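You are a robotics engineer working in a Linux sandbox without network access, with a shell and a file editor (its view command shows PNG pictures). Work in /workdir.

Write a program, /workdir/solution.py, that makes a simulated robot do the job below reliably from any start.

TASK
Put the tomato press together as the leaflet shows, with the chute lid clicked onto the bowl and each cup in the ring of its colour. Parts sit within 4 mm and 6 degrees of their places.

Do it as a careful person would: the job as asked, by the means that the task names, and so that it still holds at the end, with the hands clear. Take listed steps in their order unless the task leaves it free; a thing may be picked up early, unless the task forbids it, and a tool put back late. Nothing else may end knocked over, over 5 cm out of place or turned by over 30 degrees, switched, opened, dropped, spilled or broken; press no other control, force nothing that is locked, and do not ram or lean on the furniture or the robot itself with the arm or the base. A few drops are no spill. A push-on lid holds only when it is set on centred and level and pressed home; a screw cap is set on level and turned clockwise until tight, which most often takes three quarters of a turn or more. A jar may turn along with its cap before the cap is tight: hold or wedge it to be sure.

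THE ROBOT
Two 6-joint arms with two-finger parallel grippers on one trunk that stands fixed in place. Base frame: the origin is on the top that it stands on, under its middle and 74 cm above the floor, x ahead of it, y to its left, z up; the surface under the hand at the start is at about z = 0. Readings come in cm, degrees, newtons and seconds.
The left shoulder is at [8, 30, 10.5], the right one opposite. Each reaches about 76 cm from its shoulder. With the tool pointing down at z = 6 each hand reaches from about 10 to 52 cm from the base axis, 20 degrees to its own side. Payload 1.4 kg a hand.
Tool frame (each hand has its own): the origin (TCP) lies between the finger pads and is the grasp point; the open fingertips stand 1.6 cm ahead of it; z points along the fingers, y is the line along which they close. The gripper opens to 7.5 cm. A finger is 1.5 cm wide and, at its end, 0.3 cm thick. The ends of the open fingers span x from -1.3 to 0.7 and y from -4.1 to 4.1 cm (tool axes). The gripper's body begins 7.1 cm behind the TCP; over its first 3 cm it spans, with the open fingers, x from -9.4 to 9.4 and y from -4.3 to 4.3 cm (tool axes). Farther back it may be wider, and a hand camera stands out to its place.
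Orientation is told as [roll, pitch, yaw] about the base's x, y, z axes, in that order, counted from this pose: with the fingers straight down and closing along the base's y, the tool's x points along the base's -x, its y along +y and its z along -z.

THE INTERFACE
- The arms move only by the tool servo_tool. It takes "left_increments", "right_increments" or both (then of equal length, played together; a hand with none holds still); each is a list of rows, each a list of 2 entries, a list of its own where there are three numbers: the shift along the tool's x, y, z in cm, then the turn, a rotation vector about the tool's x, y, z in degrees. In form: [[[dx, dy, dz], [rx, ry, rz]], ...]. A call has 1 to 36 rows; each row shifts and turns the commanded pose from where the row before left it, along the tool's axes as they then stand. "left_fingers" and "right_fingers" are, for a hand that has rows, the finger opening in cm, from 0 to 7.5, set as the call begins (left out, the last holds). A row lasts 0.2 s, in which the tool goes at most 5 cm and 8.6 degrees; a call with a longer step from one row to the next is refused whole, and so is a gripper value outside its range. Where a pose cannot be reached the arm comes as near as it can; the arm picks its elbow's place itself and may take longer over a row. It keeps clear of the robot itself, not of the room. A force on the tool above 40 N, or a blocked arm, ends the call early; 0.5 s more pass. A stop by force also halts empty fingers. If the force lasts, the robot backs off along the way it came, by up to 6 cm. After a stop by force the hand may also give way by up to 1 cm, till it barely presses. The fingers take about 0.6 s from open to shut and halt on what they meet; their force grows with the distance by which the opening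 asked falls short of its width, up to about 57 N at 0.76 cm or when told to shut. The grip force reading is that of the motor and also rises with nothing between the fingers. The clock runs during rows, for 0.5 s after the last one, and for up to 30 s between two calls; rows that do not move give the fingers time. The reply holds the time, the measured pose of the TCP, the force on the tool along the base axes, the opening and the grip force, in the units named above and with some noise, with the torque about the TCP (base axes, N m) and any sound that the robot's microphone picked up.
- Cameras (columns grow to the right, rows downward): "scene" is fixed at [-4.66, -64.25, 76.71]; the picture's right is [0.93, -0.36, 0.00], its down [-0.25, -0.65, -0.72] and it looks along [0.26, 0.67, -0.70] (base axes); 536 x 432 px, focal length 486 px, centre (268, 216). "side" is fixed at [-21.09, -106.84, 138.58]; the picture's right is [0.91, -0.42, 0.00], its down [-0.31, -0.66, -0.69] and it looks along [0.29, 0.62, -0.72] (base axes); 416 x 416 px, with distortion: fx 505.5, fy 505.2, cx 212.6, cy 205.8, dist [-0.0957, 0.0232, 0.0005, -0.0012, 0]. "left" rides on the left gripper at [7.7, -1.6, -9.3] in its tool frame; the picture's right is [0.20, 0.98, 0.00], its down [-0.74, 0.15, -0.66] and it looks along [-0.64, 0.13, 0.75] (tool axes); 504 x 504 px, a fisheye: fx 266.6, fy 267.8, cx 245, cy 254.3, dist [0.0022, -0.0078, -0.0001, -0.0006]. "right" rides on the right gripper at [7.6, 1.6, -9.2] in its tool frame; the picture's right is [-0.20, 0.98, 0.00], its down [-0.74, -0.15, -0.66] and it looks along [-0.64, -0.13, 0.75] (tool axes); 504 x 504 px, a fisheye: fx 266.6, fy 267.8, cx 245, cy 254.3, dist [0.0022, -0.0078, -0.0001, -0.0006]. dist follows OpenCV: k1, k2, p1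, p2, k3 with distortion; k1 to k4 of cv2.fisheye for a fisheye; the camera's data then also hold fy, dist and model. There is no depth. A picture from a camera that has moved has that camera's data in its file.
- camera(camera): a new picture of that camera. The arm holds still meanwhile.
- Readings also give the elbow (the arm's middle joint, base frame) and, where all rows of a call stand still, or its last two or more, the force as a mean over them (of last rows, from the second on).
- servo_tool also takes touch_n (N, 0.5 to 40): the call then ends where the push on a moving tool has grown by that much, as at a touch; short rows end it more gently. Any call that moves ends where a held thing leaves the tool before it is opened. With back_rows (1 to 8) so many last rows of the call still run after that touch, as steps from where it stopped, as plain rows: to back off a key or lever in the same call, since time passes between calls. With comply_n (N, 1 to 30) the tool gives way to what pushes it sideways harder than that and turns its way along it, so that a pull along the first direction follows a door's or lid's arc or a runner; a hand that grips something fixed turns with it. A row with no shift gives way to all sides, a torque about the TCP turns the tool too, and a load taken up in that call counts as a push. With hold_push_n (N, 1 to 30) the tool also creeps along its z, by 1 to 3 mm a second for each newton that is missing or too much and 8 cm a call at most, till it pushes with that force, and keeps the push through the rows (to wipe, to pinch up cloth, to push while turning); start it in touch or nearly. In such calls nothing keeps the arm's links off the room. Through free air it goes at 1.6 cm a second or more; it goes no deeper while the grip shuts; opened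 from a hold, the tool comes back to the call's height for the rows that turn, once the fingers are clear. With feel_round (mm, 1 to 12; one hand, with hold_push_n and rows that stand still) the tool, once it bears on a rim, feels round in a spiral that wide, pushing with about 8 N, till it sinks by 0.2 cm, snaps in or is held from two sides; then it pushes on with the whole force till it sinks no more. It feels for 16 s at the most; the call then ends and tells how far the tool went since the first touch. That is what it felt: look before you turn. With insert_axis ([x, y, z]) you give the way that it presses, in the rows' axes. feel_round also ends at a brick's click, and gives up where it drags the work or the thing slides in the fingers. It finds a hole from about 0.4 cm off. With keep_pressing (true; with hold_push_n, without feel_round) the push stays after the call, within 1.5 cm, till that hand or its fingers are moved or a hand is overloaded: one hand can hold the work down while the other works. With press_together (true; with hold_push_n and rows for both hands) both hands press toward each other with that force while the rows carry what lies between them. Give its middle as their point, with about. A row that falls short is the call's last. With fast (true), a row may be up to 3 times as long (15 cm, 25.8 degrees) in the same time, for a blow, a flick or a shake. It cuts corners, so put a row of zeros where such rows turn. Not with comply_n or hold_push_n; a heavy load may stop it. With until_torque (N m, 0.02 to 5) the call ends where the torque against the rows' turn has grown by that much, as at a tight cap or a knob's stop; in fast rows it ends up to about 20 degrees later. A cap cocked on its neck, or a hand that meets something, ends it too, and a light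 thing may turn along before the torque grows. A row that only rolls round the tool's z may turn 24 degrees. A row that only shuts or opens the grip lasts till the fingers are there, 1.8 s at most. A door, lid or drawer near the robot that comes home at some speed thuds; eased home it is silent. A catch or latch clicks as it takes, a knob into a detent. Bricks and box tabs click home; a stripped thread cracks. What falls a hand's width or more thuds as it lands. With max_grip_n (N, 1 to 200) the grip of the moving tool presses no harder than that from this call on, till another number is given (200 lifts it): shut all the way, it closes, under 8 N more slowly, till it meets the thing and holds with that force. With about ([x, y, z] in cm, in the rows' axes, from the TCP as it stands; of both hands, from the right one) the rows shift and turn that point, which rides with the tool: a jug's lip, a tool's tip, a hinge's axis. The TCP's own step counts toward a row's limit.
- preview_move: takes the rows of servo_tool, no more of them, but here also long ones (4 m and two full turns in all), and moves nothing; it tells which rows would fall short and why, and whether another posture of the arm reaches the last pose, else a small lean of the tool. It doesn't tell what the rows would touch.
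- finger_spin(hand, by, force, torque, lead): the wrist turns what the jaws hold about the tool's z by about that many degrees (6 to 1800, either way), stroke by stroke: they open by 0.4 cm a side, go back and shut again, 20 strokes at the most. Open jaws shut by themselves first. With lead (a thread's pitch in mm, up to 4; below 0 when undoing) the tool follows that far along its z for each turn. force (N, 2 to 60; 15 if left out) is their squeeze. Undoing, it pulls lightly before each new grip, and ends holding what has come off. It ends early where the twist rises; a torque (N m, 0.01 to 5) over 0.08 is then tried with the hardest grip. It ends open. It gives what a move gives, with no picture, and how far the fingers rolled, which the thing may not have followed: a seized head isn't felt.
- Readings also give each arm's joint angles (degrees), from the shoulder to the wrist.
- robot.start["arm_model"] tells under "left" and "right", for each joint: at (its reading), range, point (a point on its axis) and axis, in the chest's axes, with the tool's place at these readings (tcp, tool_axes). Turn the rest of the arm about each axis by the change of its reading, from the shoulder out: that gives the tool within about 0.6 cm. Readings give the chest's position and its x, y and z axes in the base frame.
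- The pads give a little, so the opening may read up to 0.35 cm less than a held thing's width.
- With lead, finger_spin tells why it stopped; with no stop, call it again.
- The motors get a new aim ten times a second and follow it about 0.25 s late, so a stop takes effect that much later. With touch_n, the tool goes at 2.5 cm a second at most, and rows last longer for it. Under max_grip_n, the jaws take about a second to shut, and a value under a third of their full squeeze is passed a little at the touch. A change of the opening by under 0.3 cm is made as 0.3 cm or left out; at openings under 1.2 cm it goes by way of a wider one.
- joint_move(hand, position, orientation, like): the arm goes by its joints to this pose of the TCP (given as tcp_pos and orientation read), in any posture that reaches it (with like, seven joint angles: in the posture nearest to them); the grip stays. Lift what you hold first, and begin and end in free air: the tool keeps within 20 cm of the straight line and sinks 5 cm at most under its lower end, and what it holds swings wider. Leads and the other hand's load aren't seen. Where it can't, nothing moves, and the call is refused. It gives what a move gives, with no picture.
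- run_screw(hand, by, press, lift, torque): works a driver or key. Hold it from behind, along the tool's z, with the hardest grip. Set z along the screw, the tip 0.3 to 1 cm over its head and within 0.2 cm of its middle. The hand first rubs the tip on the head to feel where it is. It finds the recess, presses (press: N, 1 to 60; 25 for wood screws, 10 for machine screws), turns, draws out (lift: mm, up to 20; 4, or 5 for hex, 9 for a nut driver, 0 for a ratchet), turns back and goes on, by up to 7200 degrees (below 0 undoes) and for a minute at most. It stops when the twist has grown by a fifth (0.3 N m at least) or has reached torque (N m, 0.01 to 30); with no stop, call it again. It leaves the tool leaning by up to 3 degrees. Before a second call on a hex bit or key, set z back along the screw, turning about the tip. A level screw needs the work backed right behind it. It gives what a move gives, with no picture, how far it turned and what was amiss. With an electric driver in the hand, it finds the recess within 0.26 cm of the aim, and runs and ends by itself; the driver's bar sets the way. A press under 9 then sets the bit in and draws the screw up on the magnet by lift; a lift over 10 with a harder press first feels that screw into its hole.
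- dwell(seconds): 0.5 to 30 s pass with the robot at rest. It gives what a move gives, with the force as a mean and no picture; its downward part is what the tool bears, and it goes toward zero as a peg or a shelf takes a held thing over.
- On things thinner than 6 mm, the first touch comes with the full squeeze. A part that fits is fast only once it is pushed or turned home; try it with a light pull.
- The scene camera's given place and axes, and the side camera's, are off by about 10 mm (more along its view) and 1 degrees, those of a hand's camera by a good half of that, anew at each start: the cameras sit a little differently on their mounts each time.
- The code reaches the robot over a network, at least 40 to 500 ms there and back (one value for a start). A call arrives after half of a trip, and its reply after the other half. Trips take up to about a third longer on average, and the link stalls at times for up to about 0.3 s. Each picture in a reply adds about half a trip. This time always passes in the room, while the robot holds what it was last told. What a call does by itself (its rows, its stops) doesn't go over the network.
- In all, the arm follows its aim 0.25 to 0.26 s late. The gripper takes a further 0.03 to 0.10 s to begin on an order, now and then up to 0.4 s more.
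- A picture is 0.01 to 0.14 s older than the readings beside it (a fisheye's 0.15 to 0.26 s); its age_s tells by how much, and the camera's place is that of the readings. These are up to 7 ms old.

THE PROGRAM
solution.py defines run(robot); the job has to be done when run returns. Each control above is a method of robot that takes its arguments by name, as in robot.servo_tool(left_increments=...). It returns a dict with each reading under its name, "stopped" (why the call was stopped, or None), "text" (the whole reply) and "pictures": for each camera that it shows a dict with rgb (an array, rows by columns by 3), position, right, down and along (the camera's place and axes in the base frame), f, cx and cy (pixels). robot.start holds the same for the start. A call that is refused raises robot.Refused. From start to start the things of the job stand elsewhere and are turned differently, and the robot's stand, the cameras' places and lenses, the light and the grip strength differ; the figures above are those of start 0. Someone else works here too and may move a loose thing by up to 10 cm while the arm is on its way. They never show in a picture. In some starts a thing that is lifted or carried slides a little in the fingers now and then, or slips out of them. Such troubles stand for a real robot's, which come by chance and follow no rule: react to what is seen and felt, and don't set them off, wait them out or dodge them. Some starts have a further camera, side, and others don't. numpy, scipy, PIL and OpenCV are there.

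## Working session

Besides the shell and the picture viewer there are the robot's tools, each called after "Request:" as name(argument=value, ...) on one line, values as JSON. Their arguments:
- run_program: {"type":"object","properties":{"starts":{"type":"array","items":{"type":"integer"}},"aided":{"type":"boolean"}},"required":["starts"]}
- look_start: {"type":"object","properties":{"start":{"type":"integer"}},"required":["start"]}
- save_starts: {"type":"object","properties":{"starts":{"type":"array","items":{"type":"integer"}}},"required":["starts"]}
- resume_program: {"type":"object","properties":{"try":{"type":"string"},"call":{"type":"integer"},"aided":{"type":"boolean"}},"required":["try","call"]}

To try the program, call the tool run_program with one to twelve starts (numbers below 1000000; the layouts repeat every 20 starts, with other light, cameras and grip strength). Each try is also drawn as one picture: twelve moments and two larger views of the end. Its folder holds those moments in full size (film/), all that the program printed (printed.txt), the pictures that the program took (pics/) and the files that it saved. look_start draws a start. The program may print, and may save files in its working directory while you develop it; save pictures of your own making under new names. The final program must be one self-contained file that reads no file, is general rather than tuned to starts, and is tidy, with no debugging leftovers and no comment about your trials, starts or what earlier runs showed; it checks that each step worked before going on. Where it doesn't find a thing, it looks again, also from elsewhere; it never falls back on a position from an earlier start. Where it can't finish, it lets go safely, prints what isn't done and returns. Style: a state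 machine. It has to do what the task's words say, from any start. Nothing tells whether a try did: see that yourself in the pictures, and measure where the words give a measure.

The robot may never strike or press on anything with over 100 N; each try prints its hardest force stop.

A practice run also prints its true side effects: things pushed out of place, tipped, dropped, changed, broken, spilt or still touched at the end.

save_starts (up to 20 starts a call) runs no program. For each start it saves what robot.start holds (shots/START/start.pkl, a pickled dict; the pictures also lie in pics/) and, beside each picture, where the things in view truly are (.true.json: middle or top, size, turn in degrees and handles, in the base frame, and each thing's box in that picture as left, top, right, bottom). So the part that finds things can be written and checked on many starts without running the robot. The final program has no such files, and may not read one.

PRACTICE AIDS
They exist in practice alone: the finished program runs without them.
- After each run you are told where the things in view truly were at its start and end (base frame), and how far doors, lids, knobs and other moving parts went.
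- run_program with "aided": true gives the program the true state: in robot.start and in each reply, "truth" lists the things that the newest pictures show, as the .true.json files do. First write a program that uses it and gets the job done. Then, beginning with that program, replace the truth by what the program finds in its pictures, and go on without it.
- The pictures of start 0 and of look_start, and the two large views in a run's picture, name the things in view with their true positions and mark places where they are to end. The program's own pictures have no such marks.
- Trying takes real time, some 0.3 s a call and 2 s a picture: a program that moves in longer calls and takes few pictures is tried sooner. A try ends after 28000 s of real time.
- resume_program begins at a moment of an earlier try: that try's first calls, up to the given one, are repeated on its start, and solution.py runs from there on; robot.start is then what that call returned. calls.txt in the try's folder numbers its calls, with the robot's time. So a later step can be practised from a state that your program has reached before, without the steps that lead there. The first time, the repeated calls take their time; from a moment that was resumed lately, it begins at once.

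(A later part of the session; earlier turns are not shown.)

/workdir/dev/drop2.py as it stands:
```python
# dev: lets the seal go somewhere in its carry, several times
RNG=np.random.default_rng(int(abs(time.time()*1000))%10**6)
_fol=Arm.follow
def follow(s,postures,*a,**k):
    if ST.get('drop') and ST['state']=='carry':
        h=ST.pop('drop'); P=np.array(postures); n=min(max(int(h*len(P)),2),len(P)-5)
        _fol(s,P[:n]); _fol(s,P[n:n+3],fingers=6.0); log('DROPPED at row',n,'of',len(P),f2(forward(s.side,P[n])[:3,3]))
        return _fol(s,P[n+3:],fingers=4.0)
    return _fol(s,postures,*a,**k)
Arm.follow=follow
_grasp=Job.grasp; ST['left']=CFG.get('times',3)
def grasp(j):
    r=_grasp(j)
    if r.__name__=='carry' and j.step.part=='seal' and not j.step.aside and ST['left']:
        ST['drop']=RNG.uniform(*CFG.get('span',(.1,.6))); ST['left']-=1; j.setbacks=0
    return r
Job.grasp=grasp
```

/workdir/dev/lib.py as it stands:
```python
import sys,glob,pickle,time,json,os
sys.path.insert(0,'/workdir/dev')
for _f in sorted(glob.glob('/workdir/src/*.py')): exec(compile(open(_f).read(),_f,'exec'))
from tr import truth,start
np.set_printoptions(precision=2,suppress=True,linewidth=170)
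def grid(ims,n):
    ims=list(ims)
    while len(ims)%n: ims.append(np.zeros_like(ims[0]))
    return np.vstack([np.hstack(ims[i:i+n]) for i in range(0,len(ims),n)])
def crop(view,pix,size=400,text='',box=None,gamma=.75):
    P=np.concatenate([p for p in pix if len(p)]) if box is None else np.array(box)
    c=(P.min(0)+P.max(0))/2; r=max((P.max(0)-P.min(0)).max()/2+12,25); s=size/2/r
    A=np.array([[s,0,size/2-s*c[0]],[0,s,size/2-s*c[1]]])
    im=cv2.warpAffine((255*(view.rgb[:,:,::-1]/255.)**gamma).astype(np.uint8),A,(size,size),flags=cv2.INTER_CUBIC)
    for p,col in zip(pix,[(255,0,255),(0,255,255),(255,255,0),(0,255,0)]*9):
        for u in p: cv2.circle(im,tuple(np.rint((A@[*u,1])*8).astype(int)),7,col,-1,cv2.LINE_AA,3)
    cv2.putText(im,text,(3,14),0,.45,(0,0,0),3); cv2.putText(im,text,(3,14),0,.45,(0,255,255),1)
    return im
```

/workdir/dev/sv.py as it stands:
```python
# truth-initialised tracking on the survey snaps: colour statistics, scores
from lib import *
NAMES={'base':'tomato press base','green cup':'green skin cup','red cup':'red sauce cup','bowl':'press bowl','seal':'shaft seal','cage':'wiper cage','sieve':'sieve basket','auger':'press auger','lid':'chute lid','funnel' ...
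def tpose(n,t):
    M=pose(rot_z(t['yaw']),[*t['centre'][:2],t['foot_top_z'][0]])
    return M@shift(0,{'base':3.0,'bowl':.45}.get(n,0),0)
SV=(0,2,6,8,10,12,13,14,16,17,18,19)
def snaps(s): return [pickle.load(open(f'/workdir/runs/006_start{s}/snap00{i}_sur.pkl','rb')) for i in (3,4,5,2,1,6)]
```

```bash
cd /workdir && cat dev/harness.py dev/stub.py && cat src/h_arm.py
```

```text
# dev harness: logs, overlays, state dumps, resume
import sys; sys.path.insert(0,'/workdir/dev')
for _f in ('/workdir/dev/lib.py',): exec(open(_f).read())
from sv import NAMES,tpose
import builtins,traceback
cv2.setNumThreads(1)
CFG=json.load(open('/workdir/dev/cfg.json'))
TM={}; LOG=open('log.txt','w'); TILES=[]; ST={'calls':0,'looks':0,'state':'','truth':{},'reply':None}
def log(*a): builtins.print(*a,file=LOG,flush=True)
def print(*a,**k):
    builtins.print(*a,**k)
    if not k: log('!!',*a)
def f2(v): return ' '.join(f'{x:.2f}' for x in np.ravel(v))
class Proxy:
    def __init__(s,r): s._r=r; s.start=r.start; s.Refused=r.Refused
    def __getattr__(s,k):
        f=getattr(s._r,k)
        def g(**kw):
            ST['calls']+=1; t0=time.time(); r=f(**kw); TM[k]=TM.get(k,0)+time.time()-t0; TM['n'+k]=TM.get('n'+k,0)+1; TM['rows']=TM.get('rows',0)+sum(len(v) for a,v in kw.items() if 'incre' in a)
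            if k!='camera': ST['reply']=r
            if r.get('truth'):
                T=r['truth']; T=T['things'] if isinstance(T,dict) else T
                ST['truth']={**{n:t for n,t in ST['truth'].items() if 'base' in n},**{t['name']:t for t in T}}
            odd=[l for l in r['text'].split('\n') if l and not l.startswith(('left_','right_','t:','chest','head','left joints allow','right joints allow','truth','taken'))]
            if odd and k!='camera': log('    ##',k,{a:b for a,b in kw.items() if 'incre' not in a and a not in('like','position','orientation')},' | '.join(odd)[:400])
            return r
        return g
def wrapm(cls,name,after):
    f=getattr(cls,name)
    def g(s,*a,**k):
        r=f(s,*a,**k); after(s,r,*a,**k); return r
    g.__name__=name; setattr(cls,name,g)
def after_follow(s,r,postures,free=True,push=0,**k):
    e=(forward(s.side,s.q)-forward(s.side,postures[-1]))[:3,3]; R=ST['reply']
    log(f'    move#{ST["calls"]} {s.name[0]} n{len(postures)} err {f2(e)} dq {np.abs(s.q-postures[-1]).max():.1f} F {R[s.name+"_force"]} w {s.width}'+('' if free else f' push {push}'))
    builtins.print(json.dumps(dict(c=ST['calls'],arm=s.name,free=free,push=push,n=len(postures),causes=ST.pop('causes',None),short=(postures[-1]-s.q).tolist(),lag=(inverse(s.side,s.aim)-s.q).tolist(),est=s.lag.tolist(),q=s.q.tolist(),held=ST.get('held'),at=list(s.weight_at),F=R[s.name+'_force'],T=R[s.name+'_ft_torque'])),file=LAGS,flush=True)
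wrapm(Arm,'follow',after_follow)
wrapm(Arm,'learn_lag',lambda s,r,causes,*a: ST.update(causes=causes.tolist())); LAGS=open('lags.jsonl','w')
wrapm(Scene,'put',lambda s,r,t,h,*a: ST.update(held=t.name if isinstance(h,Arm) else None if ST.get('held')==t.name else ST.get('held')))
wrapm(Arm,'set_fingers',lambda s,r,*a,**k: log(f'    fingers {a[0]:.2f} -> {s.width} {ST["reply"][s.name+"_grasp_force"]}'))
_accept=Scene.accept; FITS=[]
def accept(s,arm,view,thing,f,floor):
    M=inv(arm.camera)@thing.world; r=_accept(s,arm,view,thing,f,floor)
    if r is not None: FITS.append((thing,r,f,gap(M,f.pose),s.blockers(arm,thing)))
    return r
Scene.accept=accept
wrapm(Scene,'find',lambda s,r,arm,view,thing,*a,**k: ST['state']!='survey' and log('    find',thing.name,k or '',r,f2(thing.world[:3,3])+f' tilt {tilt_of(thing.world):.0f}' if r else ''))
def after_look(j,r,watched=None,*a,**k):
    ST['looks']+=1; arm=j.arm
    log(f'  look{ST["looks"]}#{ST["calls"]} {arm.name[0]}',r,'; '.join(f"{t.name} {f.score:.2f}/{f.count:.0f} d{np.linalg.norm(g[:3]):.2f} a{np.linalg.norm(g[3:5]):.1f}"+('' if ok else ' MISS') for t,ok,f,g,b in FITS))
    if j.todo and j.plan and j.part.pose is not None:
        O=j.off_seat(j.step); off=f'off seat {f2(O[:3,3])} tilt {tilt_of(O):.1f} yaw {heading(O[:,0]):.1f}'
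        if j.holding: log('     inhand',f2(gap(inv(j.plan.grip),j.part.pose)),'|',off)
        elif j.part.holder is not None: log('     '+off)
        T=ST['truth']; n=NAMES[j.part.name]
        if n in T and NAMES['base'] in T:
            t=T[n]; B=tpose('base',T[NAMES['base']]); E=inv(j.scene.base.world)@j.part.world; log('     truth',f2(apply(inv(B),t['centre'])),t['foot_top_z'],'tilt',t['tilt'],'yaw',round(wrap(t['yaw']-T[NAMES['base']]['yaw']),1),'| est',f2(apply(E,[0,-.45*(j.part.name=='bowl'),t['size'][2]/2])),f'yaw {heading(E[:,0]):.0f}')
    im=np.ascontiguousarray(cv2.resize((255*(j.view.rgb[:,:,::-1]/255.)**.75).astype(np.uint8),None,fx=2,fy=2,interpolation=cv2.INTER_CUBIC))
    for t,ok,f,g,b in FITS:
        for u in Outline(j.view,t.solids,f.pose,b,300).pixels: cv2.circle(im,tuple(np.rint((2*u+.5)*8).astype(int)),8,((255,0,255) if t is watched else (0,255,255)) if ok else (0,0,255),-1,cv2.LINE_AA,3)
    cv2.putText(im,f'{ST["looks"]} {j.step.part if j.todo else ""} {ST["state"]}',(5,25),0,.8,(0,255,255),2)
    cv2.imwrite(f'look{ST["looks"]:03d}.jpg',im,[1,85]); FITS.clear()
wrapm(Job,'look',after_look)
def dump(j):
    b=j.scene.belief; nm=lambda h:None if h is None else h.name
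    return dict(cov=b.cov,rows={m.name:r for m,r in b.rows.items()},calls=ST['calls'],looks=ST['looks'],red=j.scene.red_side,
        steps={k:[(s.part,s.seat,s.period,s.offered) if s.aside else s.part for s in getattr(j,k)] for k in('todo','done')},
        arms={n:{k:v for k,v in vars(a).items() if k not in('robot','belief')} for n,a in j.arms.items()},arm=j.arm.name,
        things={n:(t.pose,nm(t.holder),t.turn_proof,[s.frame for s in t.solids],t.astray) for n,t in j.scene.things.items()},
        job={k:v for k,v in vars(j).items() if k not in('robot','scene','arms','arm','view','plan','taken','todo','done','undone')},view=j.view and j.view.lens,
        plan=j.plan and {**vars(j.plan),'arm':j.plan.arm.name,'hold':vars(j.plan.hold)},taken=j.taken and {**vars(j.taken),'arm':j.taken.arm.name,'hold':vars(j.taken.hold)},state=ST['state'])
def load(j,d):
    b=j.scene.belief; M={**j.arms,**j.scene.things,None:None}
    b.cov=d['cov']; b.rows={M[n]:r for n,r in d['rows'].items()}; ST['calls']=d['calls']; ST['looks']=d['looks']; j.scene.red_side=d['red']
    for n,a in d['arms'].items(): vars(j.arms[n]).update(a)
    for n,(p,h,tp,fr,*ast) in d['things'].items():
        t=M[n]; t.pose,t.holder,t.turn_proof=p,M[h],tp; t.astray=bool(ast and ast[0])
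    S={s.part:s for s in leaflet_steps(math.copysign(1,d['red']))}
    for k,v in d['steps'].items(): setattr(j,k,[S[s] if isinstance(s,str) else S[s[0]].offer(j.scene.base,j.scene.base.world@s[1]) if s[3:]==(True,) else S[s[0]].set_aside(j.scene.base,j.scene.base.world@s[1],s[2]) for s in v])
    vars(j).update(d['job']); j.arm=M[d['arm']]
    if d['view'] is not None: j.view=View({**d['view'],'rgb':cv2.imdecode(d['view']['rgb'],1) if d['view']['rgb'].ndim<3 else d['view']['rgb']})
    for k in('plan','taken'):
        if d.get(k): setattr(j,k,Plan(**{'choice':(0,1,0),**d[k],'arm':M[d[k]['arm']],'hold':Hold(**d[k]['hold'])}))
_src=open('/workdir/src/j_job.py').read(); import re
STATES=sorted(set(re.findall(r'def (\w+)\(self\):',_src[_src.index('# The states'):])))
def wraps(n):
    f=getattr(Job,n)
    def g(j):
        ST['state']=n; d=dump(j)
        if d['view'] is not None: d['view']={**d['view'],'rgb':cv2.imencode('.jpg',j.view.rgb,[1,97 if n in('seek','lost') else 30])[1]}
        pickle.dump(d,open(f'state{ST["calls"]:03d}_{n}.pkl','wb'))
        log(f'{n} #{ST["calls"]}',(j.step.part+' aside'*j.step.aside) if j.todo else '',f'{time.time()-T0:.0f}s')
        if n=='choose' and j.todo and j.step.part==CFG.get('until'): return None
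        r=f(j)
        if n=='begin': FITS.clear(); log('  missing',[t.name for t in j.scene.things.values() if t.pose is None],'red',round(j.scene.red_side))
        if n in('choose','reach','carry') and j.plan: p=j.plan; log(f'  plan {p.arm.name} tilt {tilt_of(p.grip@pose(TOOL_DOWN)):.0f} drop {p.drop} cost {p.cost:.1f}')
        return r
    g.__name__=n; setattr(Job,n,g)
for _n in STATES: wraps(_n)
T0=time.time()
if CFG.get('extra'): exec(open(CFG['extra']).read())
def run(robot):
    global T0; T0=time.time()
    r=Proxy(robot)
    try:
        if CFG.get('resume'):
            d=pickle.load(open(CFG['resume'],'rb')); r.start=start(0); j=Job(r); load(j,d); j.run(getattr(j,d['state']))
        else:
            j=Job(r); j.run(j.rise)
    except Exception: log('!! CRASH',traceback.format_exc()); raise
    log('end',f'{time.time()-T0:.0f}s',{k:round(v) for k,v in TM.items()},'cpu',round(time.process_time()))
import os
os.environ['OMP_NUM_THREADS']=os.environ['OPENBLAS_NUM_THREADS']='1'
exec(open('/workdir/dev/harness.py').read())
# ---------------------------------------------------------------- moving an arm

ROWS_A_CALL = 36
WIDE_OPEN = 7.5
HELD_BACK = 4  # degrees that no joint falls short by in free air
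STIFFNESS = np.array([140.0, 140, 140, 20, 20, 20])  # N cm a degree
# Degrees by which each joint lags: always, by friction, by the hand's weight, by the friction under that weight.
LAG = np.array([[0, 0.36, 0, 0], [0, 0.1, -0.1, 0.85], [0, 0.3, -0.1, 0.5],
                [0.1, 0.66, -1.5, 0.75], [0, 0.58, -1.5, 0.75], [0, 0.52, 0, 0]])


class Stopped(Exception):
    """A move that should have gone through free air did not."""


def camera_pose(picture):
    u, _, vt = np.linalg.svd(np.array([picture[k] for k in ("right", "down", "along")]).T)
    return pose(u @ vt, picture["position"])


class Arm(ArmModel):
    """An arm whose soft joints are led by as much as their friction and their load hold them back."""

    def __init__(self, robot, name, belief):
        super().__init__(name, belief)
        self.robot = robot
        self.read(robot.start)
        self.aim = forward(self.side, self.q)
        self.drawn_mount = inv(self.aim) @ camera_pose(robot.start["pictures"][name])
        self.lag, self.lag_spread = LAG.copy(), np.tile(sigmas(0.4, 0.1, 0.2, 0.1), (6, 1, 1))
        self.weight, self.weight_at, self.heard = 0.0, np.zeros(3), ""

    def read(self, reply):
        roll, pitch, yaw = reply[self.name + "_orientation"]
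        tool = pose(rot_z(yaw) @ rot_y(pitch) @ rot_x(roll) @ TOOL_DOWN, reply[self.name + "_tcp_pos"])
        self.q, self.width = inverse(self.side, tool), reply[self.name + "_gripper_width"]

    def look(self):
        picture = self.robot.camera(camera=self.name)["pictures"][self.name]
        self.q = inverse(self.side, camera_pose(picture) @ inv(self.drawn_mount))
        self.loosen()
        return View(picture)

    def command(self, tools, fingers=None):
        """Sends the aim through these poses, a row or more for each; tells why it stopped, if it did."""
        rows = []
        for tool in tools:
            whole = gap(self.aim, tool)
            count = int(max(norm(whole[:3]) / 4.8, norm(whole[3:]) / 8.3)) + 1
            for left in range(count, 0, -1):
                step = gap(self.aim, blend(self.aim, tool, 1 / left)).round(6)
                rows.append([step[:3].tolist(), step[3:].tolist()])
                self.aim = nudge(self.aim, step)
        options = {} if fingers is None else {self.name + "_fingers": float(min(fingers, WIDE_OPEN))}
        for k in range(0, len(rows), ROWS_A_CALL):
            reply = self.robot.servo_tool(**{self.name + "_increments": rows[k:k + ROWS_A_CALL]}, **options)
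            self.read(reply)
            self.heard += reply["text"].partition("heard:")[2].partition("\n")[0]
            if reply["stopped"] or "out of reach" in reply["text"]:
                self.aim = forward(self.side, self.q)
                self.doubt_lag(0.5)
                return reply["stopped"] or "out of reach"
        return None

    def doubt_lag(self, by):
        self.lag_spread[:, 0, 0] += by ** 2

    def follow(self, postures, free=True, push=0.0, fingers=None):
        """Takes the joints through these readings, a row each, while it pushes down with that force.

        In free air it learns how they lag."""
        postures = np.array(postures)
        steps, senses = np.diff(np.vstack([self.q, postures]), axis=0), [np.zeros(6)]
        for step in steps:
            senses.append(np.clip(senses[-1] + step / 0.12, -1, 1))
        sense, pull = np.array(senses[1:]), weight_pull(self.side, postures) / 30
        causes = np.stack([np.ones_like(pull), sense, pull, sense * np.abs(pull)], -1)
        load = (push - self.weight) * weight_pull(self.side, postures, self.weight_at) / STIFFNESS
        aims = np.clip(postures + (causes * self.lag).sum(-1) + load, LOW - 1.5, HIGH + 1.5)
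        stopped = self.command(forward(self.side, np.r_[aims, aims[-1:]]), fingers)
        if stopped:
            raise Stopped(stopped)
        if free:
            self.doubt_lag(0.05 + 0.004 * np.abs(steps.sum(0)).max())
            self.learn_lag(causes[-1], postures[-1] - self.q, 0.2 + 0.08 * np.abs(steps).max())

    def learn_lag(self, causes, short, noise):
        for k in np.flatnonzero(np.abs(causes[:, 1]) == 1):
            h, P = causes[k], self.lag_spread[k]
            gain = P @ h / (h @ P @ h + noise ** 2)
            self.lag[k] += gain * np.clip(short[k], -1, 1)
            self.lag_spread[k] = P - np.outer(gain, h @ P)

    def travel(self, way, speed=3.0, fingers=None):
        """Goes by the joints through some postures, easing from one to the next."""
        postures, start = [], self.q
        for goal in way:
            s = np.linspace(0, 1, int(1.5 * way_length(self.side, start, goal) / speed) + 3)[1:, None]
            postures += list(start + (goal - start) * s * s * (3 - 2 * s))
            start = goal
        self.follow(postures, fingers=fingers)
        if np.abs(self.q - way[-1]).max() > 2.5:
            self.align_aim(way[-1])

    def align_aim(self, q):
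        """Sets the aim anew, at a posture close by."""
        tool = forward(self.side, q)
        angles = Rotation.from_matrix(tool[:3, :3] @ TOOL_DOWN).as_euler("xyz", degrees=True)
        try:
            self.read(self.robot.joint_move(hand=self.name, position=tool[:3, 3].tolist(),
                                            orientation=angles.tolist(), like=np.insert(q, 2, 0).tolist()))
        except self.robot.Refused as refusal:
            raise Stopped(str(refusal)) from refusal
        self.aim, self.lag[:, 0] = tool, LAG[:, 0]
        self.doubt_lag(0.2)

    def glide(self, *goals, speed=0.6, free=True, push=0.0):
        """Takes the tool along straight lines through poses that it is truly to have."""
        tools = [self.world]
        for goal in goals:
            start, way = tools[-1], gap(tools[-1], goal)
            count = int(max(norm(way[:3]), norm(way[3:]) / 3) / speed) + (2 if len(goals) == 1 else 1)
            tools += [blend(start, goal, k / count) for k in range(1, count + 1)]
        postures = self.posture_for(np.array(tools[1:]))
        self.follow(postures, free, push)
        if free and np.abs(self.q - postures[-1]).max() > HELD_BACK:
            raise Stopped("something is in its way")

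    def settle(self, goal, point, within, tries=8):
        """Glides to a pose, and again until a point that rides with the tool is about that close to its place."""
        last = np.inf
        for k in range(tries):
            off = apply(self.world, point) - apply(goal, point)
            if norm(off * [1, 1, 0.3]) < within * 1.08 ** k and norm(gap(self.world, goal)[3:]) < 1.2:
                return
            if k > 1 and norm(off) > max(0.8 * last, 0.65):
                raise Stopped("something is in its way")
            last = norm(off)
            self.glide(goal)

    def set_fingers(self, opening):
        if self.command([self.aim], opening):
            self.command([self.aim], opening)
        self.doubt_lag(0.2)


def way_length(side, a, b):
    """About how far the hand goes between two postures, with its turn counted in."""
    tools = forward(side, np.linspace(a, b, 4))
    return max(norm(np.diff(tools[:, :3, 3], axis=0), axis=1).sum(),
               norm(rotvec(inv(tools[0]) @ tools[-1])) / 1.7, np.abs(a - b).max() / 2)
```

```bash
cd /workdir && cp dev/stub.py solution.py && echo '{"extra":"/workdir/dev/drop2.py","until":"cage","times":1,"span":[0.72,0.9]}' > dev/cfg.json && ls -d tries/* 2>/dev/null | tail -3; ls
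```

```text
dev
out
pics
runs
shots
solution.py
src
start0
```

Request:
run_program(starts=[104,61,62,63,65,66,67,68])

```text
start 104: the program crashed; ended at 81 s after 26 calls; force stops 0; side effects: sauce cup is still touched; picture: runs/031_start104/film.png
truly, at the start (base frame, cm): tomato press base middle [32.6, 9.0, 7.5], turned -88.0 degrees; green skin cup middle [23.5, -14.1, 3.9], turned 12.0 degrees; red sauce cup middle [26.9, -25.3, 3.9], turned -86.0 degrees; press bowl middle [37.6, 45.8, 3.5], turned -86.0 degrees; shaft seal middle [30.1, 35.5, 1.0], turned 173.0 degrees; wiper cage middle [39.4, 30.3, 3.6], turned -86.0 degrees; sieve basket middle [20.4, 46.6, 4.2], turned 71.0 degrees; press auger middle [30.7, -34.9, 4.1], turned -86.0 degrees; feed funnel middle [45.4, -33.3, 2.2], turned 41.0 degrees; tomato pusher middle [20.2, 26.4, 4.4], turned 22.0 degrees; chute lid middle [41.7, -16.9, 4.7], turned -86.0 degrees; white drying tray middle [35.4, -24.7, 0.6], turned -86.0 degrees; green drying tray middle [31.9, 38.2, 0.6], turned -86.0 degrees; press leaflet middle [60.4, 10.5, 13.3], turned -86.0 degrees
truly, at the end (base frame, cm): tomato press base middle [32.6, 9.0, 7.5], turned -88.0 degrees; green skin cup middle [23.5, -14.1, 3.9], turned 12.0 degrees; red sauce cup middle [26.8, -25.3, 6.0], turned -86.0 degrees; press bowl middle [37.6, 45.8, 3.5], turned -86.0 degrees; shaft seal middle [30.1, 35.5, 1.0], turned 173.0 degrees; wiper cage middle [39.4, 30.3, 3.6], turned -86.0 degrees; sieve basket middle [20.4, 46.6, 4.2], turned 71.0 degrees; press auger middle [30.7, -34.9, 4.1], turned -86.0 degrees; feed funnel middle [45.4, -33.3, 2.2], turned 41.0 degrees; tomato pusher middle [20.2, 26.4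, 4.4], turned 22.0 degrees; chute lid middle [41.7, -16.9, 4.7], turned -86.0 degrees; white drying tray middle [35.4, -24.7, 0.6], turned -86.0 degrees; green drying tray middle [31.9, 38.2, 0.6], turned -86.0 degrees
Traceback (most recent call last):
  File "<string>", line 109, in run
  File "/workdir/src/j_job.py", line 33, in run
    state = state()
  File "<string>", line 13, in grasp
  File "<string>", line 94, in g
  File "/workdir/src/j_job.py", line 386, in grasp
    self.lift()
    ~~~~~~~~~^^
  File "/workdir/src/j_job.py", line 99, in lift
    self.arm.glide(raised(self.arm.world, max(rise, 2)), free=rise < 4)
    ~~~~~~~~~~~~~~^^^^^^^^^^^^^^^^^^^^^^^^^^^^^^^^^^^^^^^^^^^^^^^^^^^^^
  File "/workdir/src/h_arm.py", line 125, in glide
    self.follow(postures, free, push)
    ~~~~~~~~~~~^^^^^^^^^^^^^^^^^^^^^^
  File "<string>", line 9, in follow
  File "<string>", line 31, in g
  File "<string>", line 36, in after_follow
TypeError: Object of type bool is not JSON serializable

start 61: the program crashed; ended at 111 s after 33 calls; force stops 0; side effects: sauce cup is still touched; picture: runs/031_start61/film.png
truly, at the start (base frame, cm): tomato press base middle [33.2, 8.8, 7.5], turned -86.0 degrees; green skin cup middle [29.0, -13.0, 3.9], turned -136.0 degrees; red sauce cup middle [27.8, -24.3, 3.9], turned -86.0 degrees; press bowl middle [35.0, 46.7, 3.5], turned -83.0 degrees; shaft seal middle [25.7, 26.6, 1.0], turned -17.0 degrees; wiper cage middle [36.2, 29.5, 3.6], turned -164.0 degrees; sieve basket middle [20.0, 46.5, 4.2], turned -83.0 degrees; press auger middle [18.1, -31.3, 3.7], turned 160.0 degrees; feed funnel middle [47.3, -34.6, 2.2], turned -105.0 degrees; tomato pusher middle [21.2, 36.2, 4.4], turned -83.0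 degrees; chute lid middle [42.6, -15.8, 4.7], turned -86.0 degrees; white drying tray middle [36.4, -23.7, 0.6], turned -86.0 degrees; green drying tray middle [29.8, 38.8, 0.6], turned -83.0 degrees; press leaflet middle [60.1, 9.8, 13.3], turned -90.0 degrees
truly, at the end (base frame, cm): tomato press base middle [33.2, 8.8, 7.5], turned -86.0 degrees; green skin cup middle [29.0, -13.0, 3.9], turned -136.0 degrees; red sauce cup middle [27.6, -24.4, 6.2], turned -82.0 degrees; press bowl middle [35.0, 46.7, 3.5], turned -83.0 degrees; shaft seal middle [25.7, 26.6, 1.0], turned -17.0 degrees; wiper cage middle [36.2, 29.5, 3.6], turned -164.0 degrees; sieve basket middle [20.0, 46.5, 4.2], turned -83.0 degrees; press auger middle [18.1, -31.3, 3.7], turned 160.0 degrees; feed funnel middle [47.3, -34.6, 2.2], turned -105.0 degrees; tomato pusher middle [21.2, 36.2, 4.4], turned -83.0 degrees; chute lid middle [42.6, -15.8, 4.7], turned -86.0 degrees; white drying tray middle [36.4, -23.7, 0.6], turned -86.0 degrees; green drying tray middle [29.8, 38.8, 0.6], turned -83.0 degrees
Traceback (most recent call last):
  File "<string>", line 109, in run
  File "/workdir/src/j_job.py", line 33, in run
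    state = state()
  File "<string>", line 13, in grasp
  File "<string>", line 94, in g
  File "/workdir/src/j_job.py", line 386, in grasp
    self.lift()
    ~~~~~~~~~^^
  File "/workdir/src/j_job.py", line 99, in lift
    self.arm.glide(raised(self.arm.world, max(rise, 2)), free=rise < 4)
    ~~~~~~~~~~~~~~^^^^^^^^^^^^^^^^^^^^^^^^^^^^^^^^^^^^^^^^^^^^^^^^^^^^^
  File "/workdir/src/h_arm.py", line 125, in glide
    self.follow(postures, free, push)
    ~~~~~~~~~~~^^^^^^^^^^^^^^^^^^^^^^
  File "<string>", line 9, in follow
  File "<string>", line 31, in g
  File "<string>", line 36, in after_follow
TypeError: Object of type bool is not JSON serializable

start 62: the program crashed; ended at 54 s after 17 calls; force stops 0; side effects: sauce cup is still touched; picture: runs/031_start62/film.png
truly, at the start (base frame, cm): tomato press base middle [33.2, -1.2, 7.5], turned -86.0 degrees; green skin cup middle [27.8, -20.4, 3.9], turned 24.0 degrees; red sauce cup middle [25.0, -31.8, 3.9], turned -92.0 degrees; press bowl middle [37.6, 35.9, 3.5], turned -86.0 degrees; shaft seal middle [28.7, 18.8, 1.0], turned 92.0 degrees; wiper cage middle [39.4, 20.4, 3.6], turned -86.0 degrees; sieve basket middle [21.1, 39.3, 4.2], turned -156.0 degrees; press auger middle [27.6, -42.5, 4.1], turned 72.0 degrees; feed funnel middle [42.5, -44.1, 2.2], turned 13.0 degrees; tomato pusher middle [19.9, 18.9, 4.4], turned -151.0 degrees; chute lid middle [40.6, -25.0, 4.7], turned -92.0 degrees; white drying tray middle [33.5, -32.1, 0.6], turned -92.0 degrees; green drying tray middle [31.9, 28.3, 0.6], turned -86.0 degrees; press leaflet middle [60.1, -0.1, 13.3], turned -90.0 degrees
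truly, at the end (base frame, cm): tomato press base middle [33.2, -1.2, 7.5], turned -86.0 degrees; green skin cup middle [27.8, -20.4, 3.9], turned 24.0 degrees; red sauce cup middle [24.7, -31.8, 6.1], turned -89.0 degrees; press bowl middle [37.6, 35.9, 3.5], turned -86.0 degrees; shaft seal middle [28.7, 18.8, 1.0], turned 92.0 degrees; wiper cage middle [39.4, 20.4, 3.6], turned -86.0 degrees; sieve basket middle [21.1, 39.3, 4.2], turned -156.0 degrees; press auger middle [27.6, -42.5, 4.1], turned 72.0 degrees; feed funnel middle [42.5, -44.1, 2.2], turned 13.0 degrees; tomato pusher middle [19.9, 18.9, 4.4], turned -151.0 degrees; chute lid middle [40.6, -25.0, 4.7], turned -92.0 degrees; white drying tray middle [33.5, -32.1, 0.6], turned -92.0 degrees; green drying tray middle [31.9, 28.3, 0.6], turned -86.0 degrees
Traceback (most recent call last):
  File "<string>", line 109, in run
  File "/workdir/src/j_job.py", line 33, in run
    state = state()
  File "<string>", line 13, in grasp
  File "<string>", line 94, in g
  File "/workdir/src/j_job.py", line 386, in grasp
    self.lift()
    ~~~~~~~~~^^
  File "/workdir/src/j_job.py", line 99, in lift
    self.arm.glide(raised(self.arm.world, max(rise, 2)), free=rise < 4)
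    ~~~~~~~~~~~~~~^^^^^^^^^^^^^^^^^^^^^^^^^^^^^^^^^^^^^^^^^^^^^^^^^^^^^
  File "/workdir/src/h_arm.py", line 125, in glide
    self.follow(postures, free, push)
    ~~~~~~~~~~~^^^^^^^^^^^^^^^^^^^^^^
  File "<string>", line 9, in follow
  File "<string>", line 31, in g
  File "<string>", line 36, in after_follow
TypeError: Object of type bool is not JSON serializable

start 63: the program crashed; ended at 84 s after 26 calls; force stops 0; side effects: sauce cup is still touched; picture: runs/031_start63/film.png
truly, at the start (base frame, cm): tomato press base middle [33.2, 18.8, 7.5], turned -86.0 degrees; green skin cup middle [27.1, -4.9, 3.9], turned -84.0 degrees; red sauce cup middle [27.9, -18.0, 3.9], turned 29.0 degrees; press bowl middle [38.2, 55.5, 3.5], turned -88.0 degrees; shaft seal middle [20.3, 35.6, 1.0], turned -45.0 degrees; wiper cage middle [36.0, 40.2, 3.6], turned -84.0 degrees; sieve basket middle [23.2, 56.6, 4.2], turned -88.0 degrees; press auger middle [11.2, -17.2, 3.7], turned 180.0 degrees; feed funnel middle [44.9, -24.0, 2.2], turned 172.0 degrees; tomato pusher middle [23.5, 46.3, 4.4], turned -88.0 degrees; chute lid middle [42.6, -6.0, 4.7], turned -84.0 degrees; white drying tray middle [36.5, -14.0, 0.6], turned -84.0 degrees; press leaflet middle [59.8, 22.6, 13.3], turned -90.0 degrees; green drying tray middle [32.3, 48.1, 0.6], turned -88.0 degrees
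truly, at the end (base frame, cm): tomato press base middle [33.2, 18.8, 7.5], turned -86.0 degrees; green skin cup middle [27.1, -4.9, 3.9], turned -84.0 degrees; red sauce cup middle [27.6, -18.2, 6.0], turned 32.0 degrees; press bowl middle [38.2, 55.5, 3.5], turned -88.0 degrees; shaft seal middle [20.3, 35.6, 1.0], turned -45.0 degrees; wiper cage middle [36.0, 40.2, 3.6], turned -84.0 degrees; sieve basket middle [23.2, 56.6, 4.2], turned -88.0 degrees; press auger middle [11.2, -17.2, 3.7], turned 180.0 degrees; feed funnel middle [44.9, -24.0, 2.2], turned 172.0 degrees; tomato pusher middle [23.5, 46.3, 4.4], turned -88.0 degrees; chute lid middle [42.6, -6.0, 4.7], turned -84.0 degrees; white drying tray middle [36.5, -14.0, 0.6], turned -84.0 degrees; green drying tray middle [32.3, 48.1, 0.6], turned -88.0 degrees
Traceback (most recent call last):
  File "<string>", line 109, in run
  File "/workdir/src/j_job.py", line 33, in run
    state = state()
  File "<string>", line 13, in grasp
  File "<string>", line 94, in g
  File "/workdir/src/j_job.py", line 386, in grasp
    self.lift()
    ~~~~~~~~~^^
  File "/workdir/src/j_job.py", line 99, in lift
    self.arm.glide(raised(self.arm.world, max(rise, 2)), free=rise < 4)
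    ~~~~~~~~~~~~~~^^^^^^^^^^^^^^^^^^^^^^^^^^^^^^^^^^^^^^^^^^^^^^^^^^^^^
  File "/workdir/src/h_arm.py", line 125, in glide
    self.follow(postures, free, push)
    ~~~~~~~~~~~^^^^^^^^^^^^^^^^^^^^^^
  File "<string>", line 9, in follow
  File "<string>", line 31, in g
  File "<string>", line 36, in after_follow
TypeError: Object of type bool is not JSON serializable

start 65: the program crashed; ended at 49 s after 17 calls; force stops 0; side effects: sauce cup is still touched; picture: runs/031_start65/film.png
truly, at the start (base frame, cm): tomato press base middle [32.3, 14.0, 7.5], turned -86.0 degrees; green skin cup middle [24.0, -11.4, 3.9], turned 67.0 degrees; red sauce cup middle [31.8, -29.9, 3.9], turned -170.0 degrees; press bowl middle [37.6, 50.9, 3.5], turned -86.0 degrees; shaft seal middle [22.1, 34.8, 1.0], turned -175.0 degrees; wiper cage middle [39.4, 35.4, 3.6], turned -86.0 degrees; sieve basket middle [22.6, 51.5, 4.2], turned -86.0 degrees; press auger middle [16.4, -24.1, 3.7], turned 120.0 degrees; feed funnel middle [47.4, -27.6, 2.2], turned -85.0 degrees; tomato pusher middle [23.2, 41.2, 4.4], turned -86.0 degrees; chute lid middle [41.4, -9.6, 4.7], turned -84.0 degrees; white drying tray middle [35.3, -17.6, 0.6], turned -84.0 degrees; green drying tray middle [31.9, 43.3, 0.6], turned -86.0 degrees; press leaflet middle [60.5, 16.1, 13.3], turned -91.0 degrees
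truly, at the end (base frame, cm): tomato press base middle [32.3, 14.0, 7.5], turned -86.0 degrees; green skin cup middle [24.0, -11.4, 3.9], turned 67.0 degrees; red sauce cup middle [31.9, -29.9, 7.1], turned -171.0 degrees; press bowl middle [37.6, 50.9, 3.5], turned -86.0 degrees; shaft seal middle [22.1, 34.8, 1.0], turned -175.0 degrees; wiper cage middle [39.4, 35.4, 3.6], turned -86.0 degrees; sieve basket middle [22.6, 51.5, 4.2], turned -86.0 degrees; press auger middle [16.4, -24.1, 3.7], turned 120.0 degrees; feed funnel middle [47.4, -27.6, 2.2], turned -85.0 degrees; tomato pusher middle [23.2, 41.2, 4.4], turned -86.0 degrees; chute lid middle [41.4, -9.6, 4.7], turned -84.0 degrees; white drying tray middle [35.3, -17.6, 0.6], turned -84.0 degrees; green drying tray middle [31.9, 43.3, 0.6], turned -86.0 degrees
Traceback (most recent call last):
  File "<string>", line 109, in run
  File "/workdir/src/j_job.py", line 33, in run
    state = state()
  File "<string>", line 13, in grasp
  File "<string>", line 94, in g
  File "/workdir/src/j_job.py", line 386, in grasp
    self.lift()
    ~~~~~~~~~^^
  File "/workdir/src/j_job.py", line 99, in lift
    self.arm.glide(raised(self.arm.world, max(rise, 2)), free=rise < 4)
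    ~~~~~~~~~~~~~~^^^^^^^^^^^^^^^^^^^^^^^^^^^^^^^^^^^^^^^^^^^^^^^^^^^^^
  File "/workdir/src/h_arm.py", line 125, in glide
    self.follow(postures, free, push)
    ~~~~~~~~~~~^^^^^^^^^^^^^^^^^^^^^^
  File "<string>", line 9, in follow
  File "<string>", line 31, in g
  File "<string>", line 36, in after_follow
TypeError: Object of type bool is not JSON serializable

start 66: the program crashed; ended at 88 s after 26 calls; force stops 0; side effects: sauce cup is still touched; picture: runs/031_start66/film.png
truly, at the start (base frame, cm): tomato press base middle [32.5, 18.6, 7.5], turned -88.0 degrees; green skin cup middle [26.5, -1.2, 3.9], turned -86.0 degrees; red sauce cup middle [27.7, -19.9, 3.9], turned -116.0 degrees; press bowl middle [37.6, 55.9, 3.5], turned -86.0 degrees; shaft seal middle [29.8, 43.4, 1.0], turned -175.0 degrees; wiper cage middle [39.4, 40.4, 3.6], turned -86.0 degrees; sieve basket middle [22.6, 56.5, 4.2], turned -86.0 degrees; press auger middle [6.9, -10.8, 3.7], turned 139.0 degrees; feed funnel middle [41.9, -22.4, 2.2], turned -157.0 degrees; tomato pusher middle [23.2, 46.2, 4.4], turned -86.0 degrees; chute lid middle [41.9, -2.8, 4.7], turned -86.0 degrees; green drying tray middle [31.9, 48.3, 0.6], turned -86.0 degrees; white drying tray middle [35.6, -10.6, 0.6], turned -86.0 degrees
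truly, at the end (base frame, cm): tomato press base middle [32.5, 18.6, 7.5], turned -88.0 degrees; green skin cup middle [26.5, -1.2, 3.9], turned -86.0 degrees; red sauce cup middle [27.5, -20.1, 6.0], turned -113.0 degrees; press bowl middle [37.6, 55.9, 3.5], turned -86.0 degrees; shaft seal middle [29.8, 43.4, 1.0], turned -175.0 degrees; wiper cage middle [39.4, 40.4, 3.6], turned -86.0 degrees; sieve basket middle [22.6, 56.5, 4.2], turned -86.0 degrees; press auger middle [6.9, -10.8, 3.7], turned 139.0 degrees; feed funnel middle [41.9, -22.4, 2.2], turned -157.0 degrees; tomato pusher middle [23.2, 46.2, 4.4], turned -86.0 degrees; chute lid middle [41.9, -2.8, 4.7], turned -86.0 degrees; white drying tray middle [35.6, -10.6, 0.6], turned -86.0 degrees; green drying tray middle [31.9, 48.3, 0.6], turned -86.0 degrees
Traceback (most recent call last):
  File "<string>", line 109, in run
  File "/workdir/src/j_job.py", line 33, in run
    state = state()
  File "<string>", line 13, in grasp
  File "<string>", line 94, in g
  File "/workdir/src/j_job.py", line 386, in grasp
    self.lift()
    ~~~~~~~~~^^
  File "/workdir/src/j_job.py", line 99, in lift
    self.arm.glide(raised(self.arm.world, max(rise, 2)), free=rise < 4)
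    ~~~~~~~~~~~~~~^^^^^^^^^^^^^^^^^^^^^^^^^^^^^^^^^^^^^^^^^^^^^^^^^^^^^
  File "/workdir/src/h_arm.py", line 125, in glide
    self.follow(postures, free, push)
    ~~~~~~~~~~~^^^^^^^^^^^^^^^^^^^^^^
  File "<string>", line 9, in follow
  File "<string>", line 31, in g
  File "<string>", line 36, in after_follow
TypeError: Object of type bool is not JSON serializable

start 67: the program crashed; ended at 82 s after 26 calls; force stops 0; side effects: sauce cup is still touched; picture: runs/031_start67/film.png
truly, at the start (base frame, cm): tomato press base middle [33.2, 8.8, 7.5], turned -86.0 degrees; green skin cup middle [25.9, -10.5, 3.9], turned 139.0 degrees; red sauce cup middle [25.7, -22.3, 3.9], turned -85.0 degrees; press bowl middle [37.6, 45.9, 3.5], turned -86.0 degrees; shaft seal middle [29.7, 34.4, 1.0], turned -93.0 degrees; wiper cage middle [39.4, 30.4, 3.6], turned -86.0 degrees; sieve basket middle [20.3, 49.3, 4.2], turned -2.0 degrees; press auger middle [23.3, -31.8, 4.1], turned -171.0 degrees; feed funnel middle [41.7, -28.7, 2.2], turned -85.0 degrees; tomato pusher middle [21.9, 37.6, 4.4], turned -37.0 degrees; chute lid middle [40.4, -13.6, 4.7], turned -85.0 degrees; white drying tray middle [34.2, -21.6, 0.6], turned -85.0 degrees; green drying tray middle [31.9, 38.3, 0.6], turned -86.0 degrees; press leaflet middle [60.4, 10.5, 13.3], turned -86.0 degrees
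truly, at the end (base frame, cm): tomato press base middle [33.2, 8.8, 7.5], turned -86.0 degrees; green skin cup middle [25.9, -10.5, 3.9], turned 139.0 degrees; red sauce cup middle [25.4, -22.4, 6.1], turned -82.0 degrees; press bowl middle [37.6, 45.9, 3.5], turned -86.0 degrees; shaft seal middle [29.7, 34.4, 1.0], turned -93.0 degrees; wiper cage middle [39.4, 30.4, 3.6], turned -86.0 degrees; sieve basket middle [20.3, 49.3, 4.2], turned -2.0 degrees; press auger middle [23.3, -31.8, 4.1], turned -171.0 degrees; feed funnel middle [41.7, -28.7, 2.2], turned -85.0 degrees; tomato pusher middle [21.9, 37.6, 4.4], turned -37.0 degrees; chute lid middle [40.4, -13.6, 4.7], turned -85.0 degrees; white drying tray middle [34.2, -21.6, 0.6], turned -85.0 degrees; green drying tray middle [31.9, 38.3, 0.6], turned -86.0 degrees
Traceback (most recent call last):
  File "<string>", line 109, in run
  File "/workdir/src/j_job.py", line 33, in run
    state = state()
  File "<string>", line 13, in grasp
  File "<string>", line 94, in g
  File "/workdir/src/j_job.py", line 386, in grasp
    self.lift()
    ~~~~~~~~~^^
  File "/workdir/src/j_job.py", line 99, in lift
    self.arm.glide(raised(self.arm.world, max(rise, 2)), free=rise < 4)
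    ~~~~~~~~~~~~~~^^^^^^^^^^^^^^^^^^^^^^^^^^^^^^^^^^^^^^^^^^^^^^^^^^^^^
  File "/workdir/src/h_arm.py", line 125, in glide
    self.follow(postures, free, push)
    ~~~~~~~~~~~^^^^^^^^^^^^^^^^^^^^^^
  File "<string>", line 9, in follow
  File "<string>", line 31, in g
  File "<string>", line 36, in after_follow
TypeError: Object of type bool is not JSON serializable

start 68: the program crashed; ended at 86 s after 26 calls; force stops 0; side effects: sauce cup is still touched; picture: runs/031_start68/film.png
truly, at the start (base frame, cm): tomato press base middle [33.2, 18.8, 7.5], turned -86.0 degrees; green skin cup middle [25.9, -7.4, 3.9], turned 85.0 degrees; red sauce cup middle [30.6, -19.0, 3.9], turned 130.0 degrees; press bowl middle [35.8, 56.2, 3.5], turned -92.0 degrees; shaft seal middle [19.0, 40.7, 1.0], turned -38.0 degrees; wiper cage middle [36.2, 40.6, 3.6], turned -92.0 degrees; sieve basket middle [19.4, 60.5, 4.2], turned -51.0 degrees; press auger middle [10.6, -11.3, 3.7], turned -142.0 degrees; feed funnel middle [46.0, -21.7, 2.2], turned 152.0 degrees; tomato pusher middle [20.6, 47.8, 4.4], turned -92.0 degrees; chute lid middle [39.2, -4.6, 4.7], turned 149.0 degrees; press leaflet middle [59.8, 26.9, 13.3], turned -87.0 degrees; white drying tray middle [35.6, -10.6, 0.6], turned -86.0 degrees; green drying tray middle [29.4, 49.2, 0.6], turned -92.0 degrees
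truly, at the end (base frame, cm): tomato press base middle [33.2, 18.8, 7.5], turned -86.0 degrees; green skin cup middle [25.9, -7.4, 3.9], turned 85.0 degrees; red sauce cup middle [30.6, -19.1, 6.2], turned 130.0 degrees; press bowl middle [35.8, 56.2, 3.5], turned -92.0 degrees; shaft seal middle [19.0, 40.7, 1.0], turned -38.0 degrees; wiper cage middle [36.2, 40.6, 3.6], turned -92.0 degrees; sieve basket middle [19.4, 60.5, 4.2], turned -51.0 degrees; press auger middle [10.6, -11.3, 3.7], turned -142.0 degrees; feed funnel middle [46.0, -21.7, 2.2], turned 152.0 degrees; tomato pusher middle [20.6, 47.8, 4.4], turned -92.0 degrees; chute lid middle [39.2, -4.6, 4.7], turned 149.0 degrees; white drying tray middle [35.6, -10.6, 0.6], turned -86.0 degrees; green drying tray middle [29.4, 49.2, 0.6], turned -92.0 degrees
Traceback (most recent call last):
  File "<string>", line 109, in run
  File "/workdir/src/j_job.py", line 33, in run
    state = state()
  File "<string>", line 13, in grasp
  File "<string>", line 94, in g
  File "/workdir/src/j_job.py", line 386, in grasp
    self.lift()
    ~~~~~~~~~^^
  File "/workdir/src/j_job.py", line 99, in lift
    self.arm.glide(raised(self.arm.world, max(rise, 2)), free=rise < 4)
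    ~~~~~~~~~~~~~~^^^^^^^^^^^^^^^^^^^^^^^^^^^^^^^^^^^^^^^^^^^^^^^^^^^^^
  File "/workdir/src/h_arm.py", line 125, in glide
    self.follow(postures, free, push)
    ~~~~~~~~~~~^^^^^^^^^^^^^^^^^^^^^^
  File "<string>", line 9, in follow
  File "<string>", line 31, in g
  File "<string>", line 36, in after_follow
TypeError: Object of type bool is not JSON serializable
```

```bash
cd /workdir && sed -i 's/arm=s.name,free=free,push=push/arm=s.name,free=bool(free),push=float(push)/' dev/harness.py && grep -c 'free=bool(free)' dev/harness.py
```

```text
1
```

Request:
run_program(starts=[104])

```text
start 104: the program ran to its end; ended at 347 s after 142 calls; force stops 0; side effects: none; picture: runs/032_start104/film.png
truly, at the start (base frame, cm): tomato press base middle [32.6, 9.0, 7.5], turned -88.0 degrees; green skin cup middle [23.5, -14.1, 3.9], turned 12.0 degrees; red sauce cup middle [26.9, -25.3, 3.9], turned -86.0 degrees; press bowl middle [37.6, 45.8, 3.5], turned -86.0 degrees; shaft seal middle [30.1, 35.5, 1.0], turned 173.0 degrees; wiper cage middle [39.4, 30.3, 3.6], turned -86.0 degrees; sieve basket middle [20.4, 46.6, 4.2], turned 71.0 degrees; press auger middle [30.7, -34.9, 4.1], turned -86.0 degrees; feed funnel middle [45.4, -33.3, 2.2], turned 41.0 degrees; tomato pusher middle [20.2, 26.4, 4.4], turned 22.0 degrees; chute lid middle [41.7, -16.9, 4.7], turned -86.0 degrees; white drying tray middle [35.4, -24.7, 0.6], turned -86.0 degrees; green drying tray middle [31.9, 38.2, 0.6], turned -86.0 degrees; press leaflet middle [60.4, 10.5, 13.3], turned -86.0 degrees
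truly, at the end (base frame, cm): tomato press base middle [32.6, 9.0, 7.5], turned -88.0 degrees; green skin cup middle [26.0, 14.5, 4.0], turned 36.0 degrees; red sauce cup middle [26.4, 3.2, 4.0], turned -99.0 degrees; press bowl middle [35.2, 9.1, 13.1], turned -89.0 degrees; shaft seal middle [35.6, 9.1, 11.1], turned -5.0 degrees; wiper cage middle [39.4, 30.3, 3.6], turned -86.0 degrees; sieve basket middle [20.4, 46.6, 4.2], turned 71.0 degrees; press auger middle [30.7, -34.9, 4.1], turned -86.0 degrees; feed funnel middle [45.4, -33.3, 2.2], turned 41.0 degrees; tomato pusher middle [20.2, 26.4, 4.4], turned 22.0 degrees; chute lid middle [41.7, -16.9, 4.7], turned -86.0 degrees; press leaflet middle [60.4, 10.5, 13.3], turned -86.0 degrees; white drying tray middle [35.4, -24.7, 0.6], turned -86.0 degrees; green drying tray middle [31.9, 38.2, 0.6], turned -86.0 degrees
seal: it left the fingers over its seat
seal: it isn't to be seen on its seat
seal: no grip takes it from where it is to its seat
```

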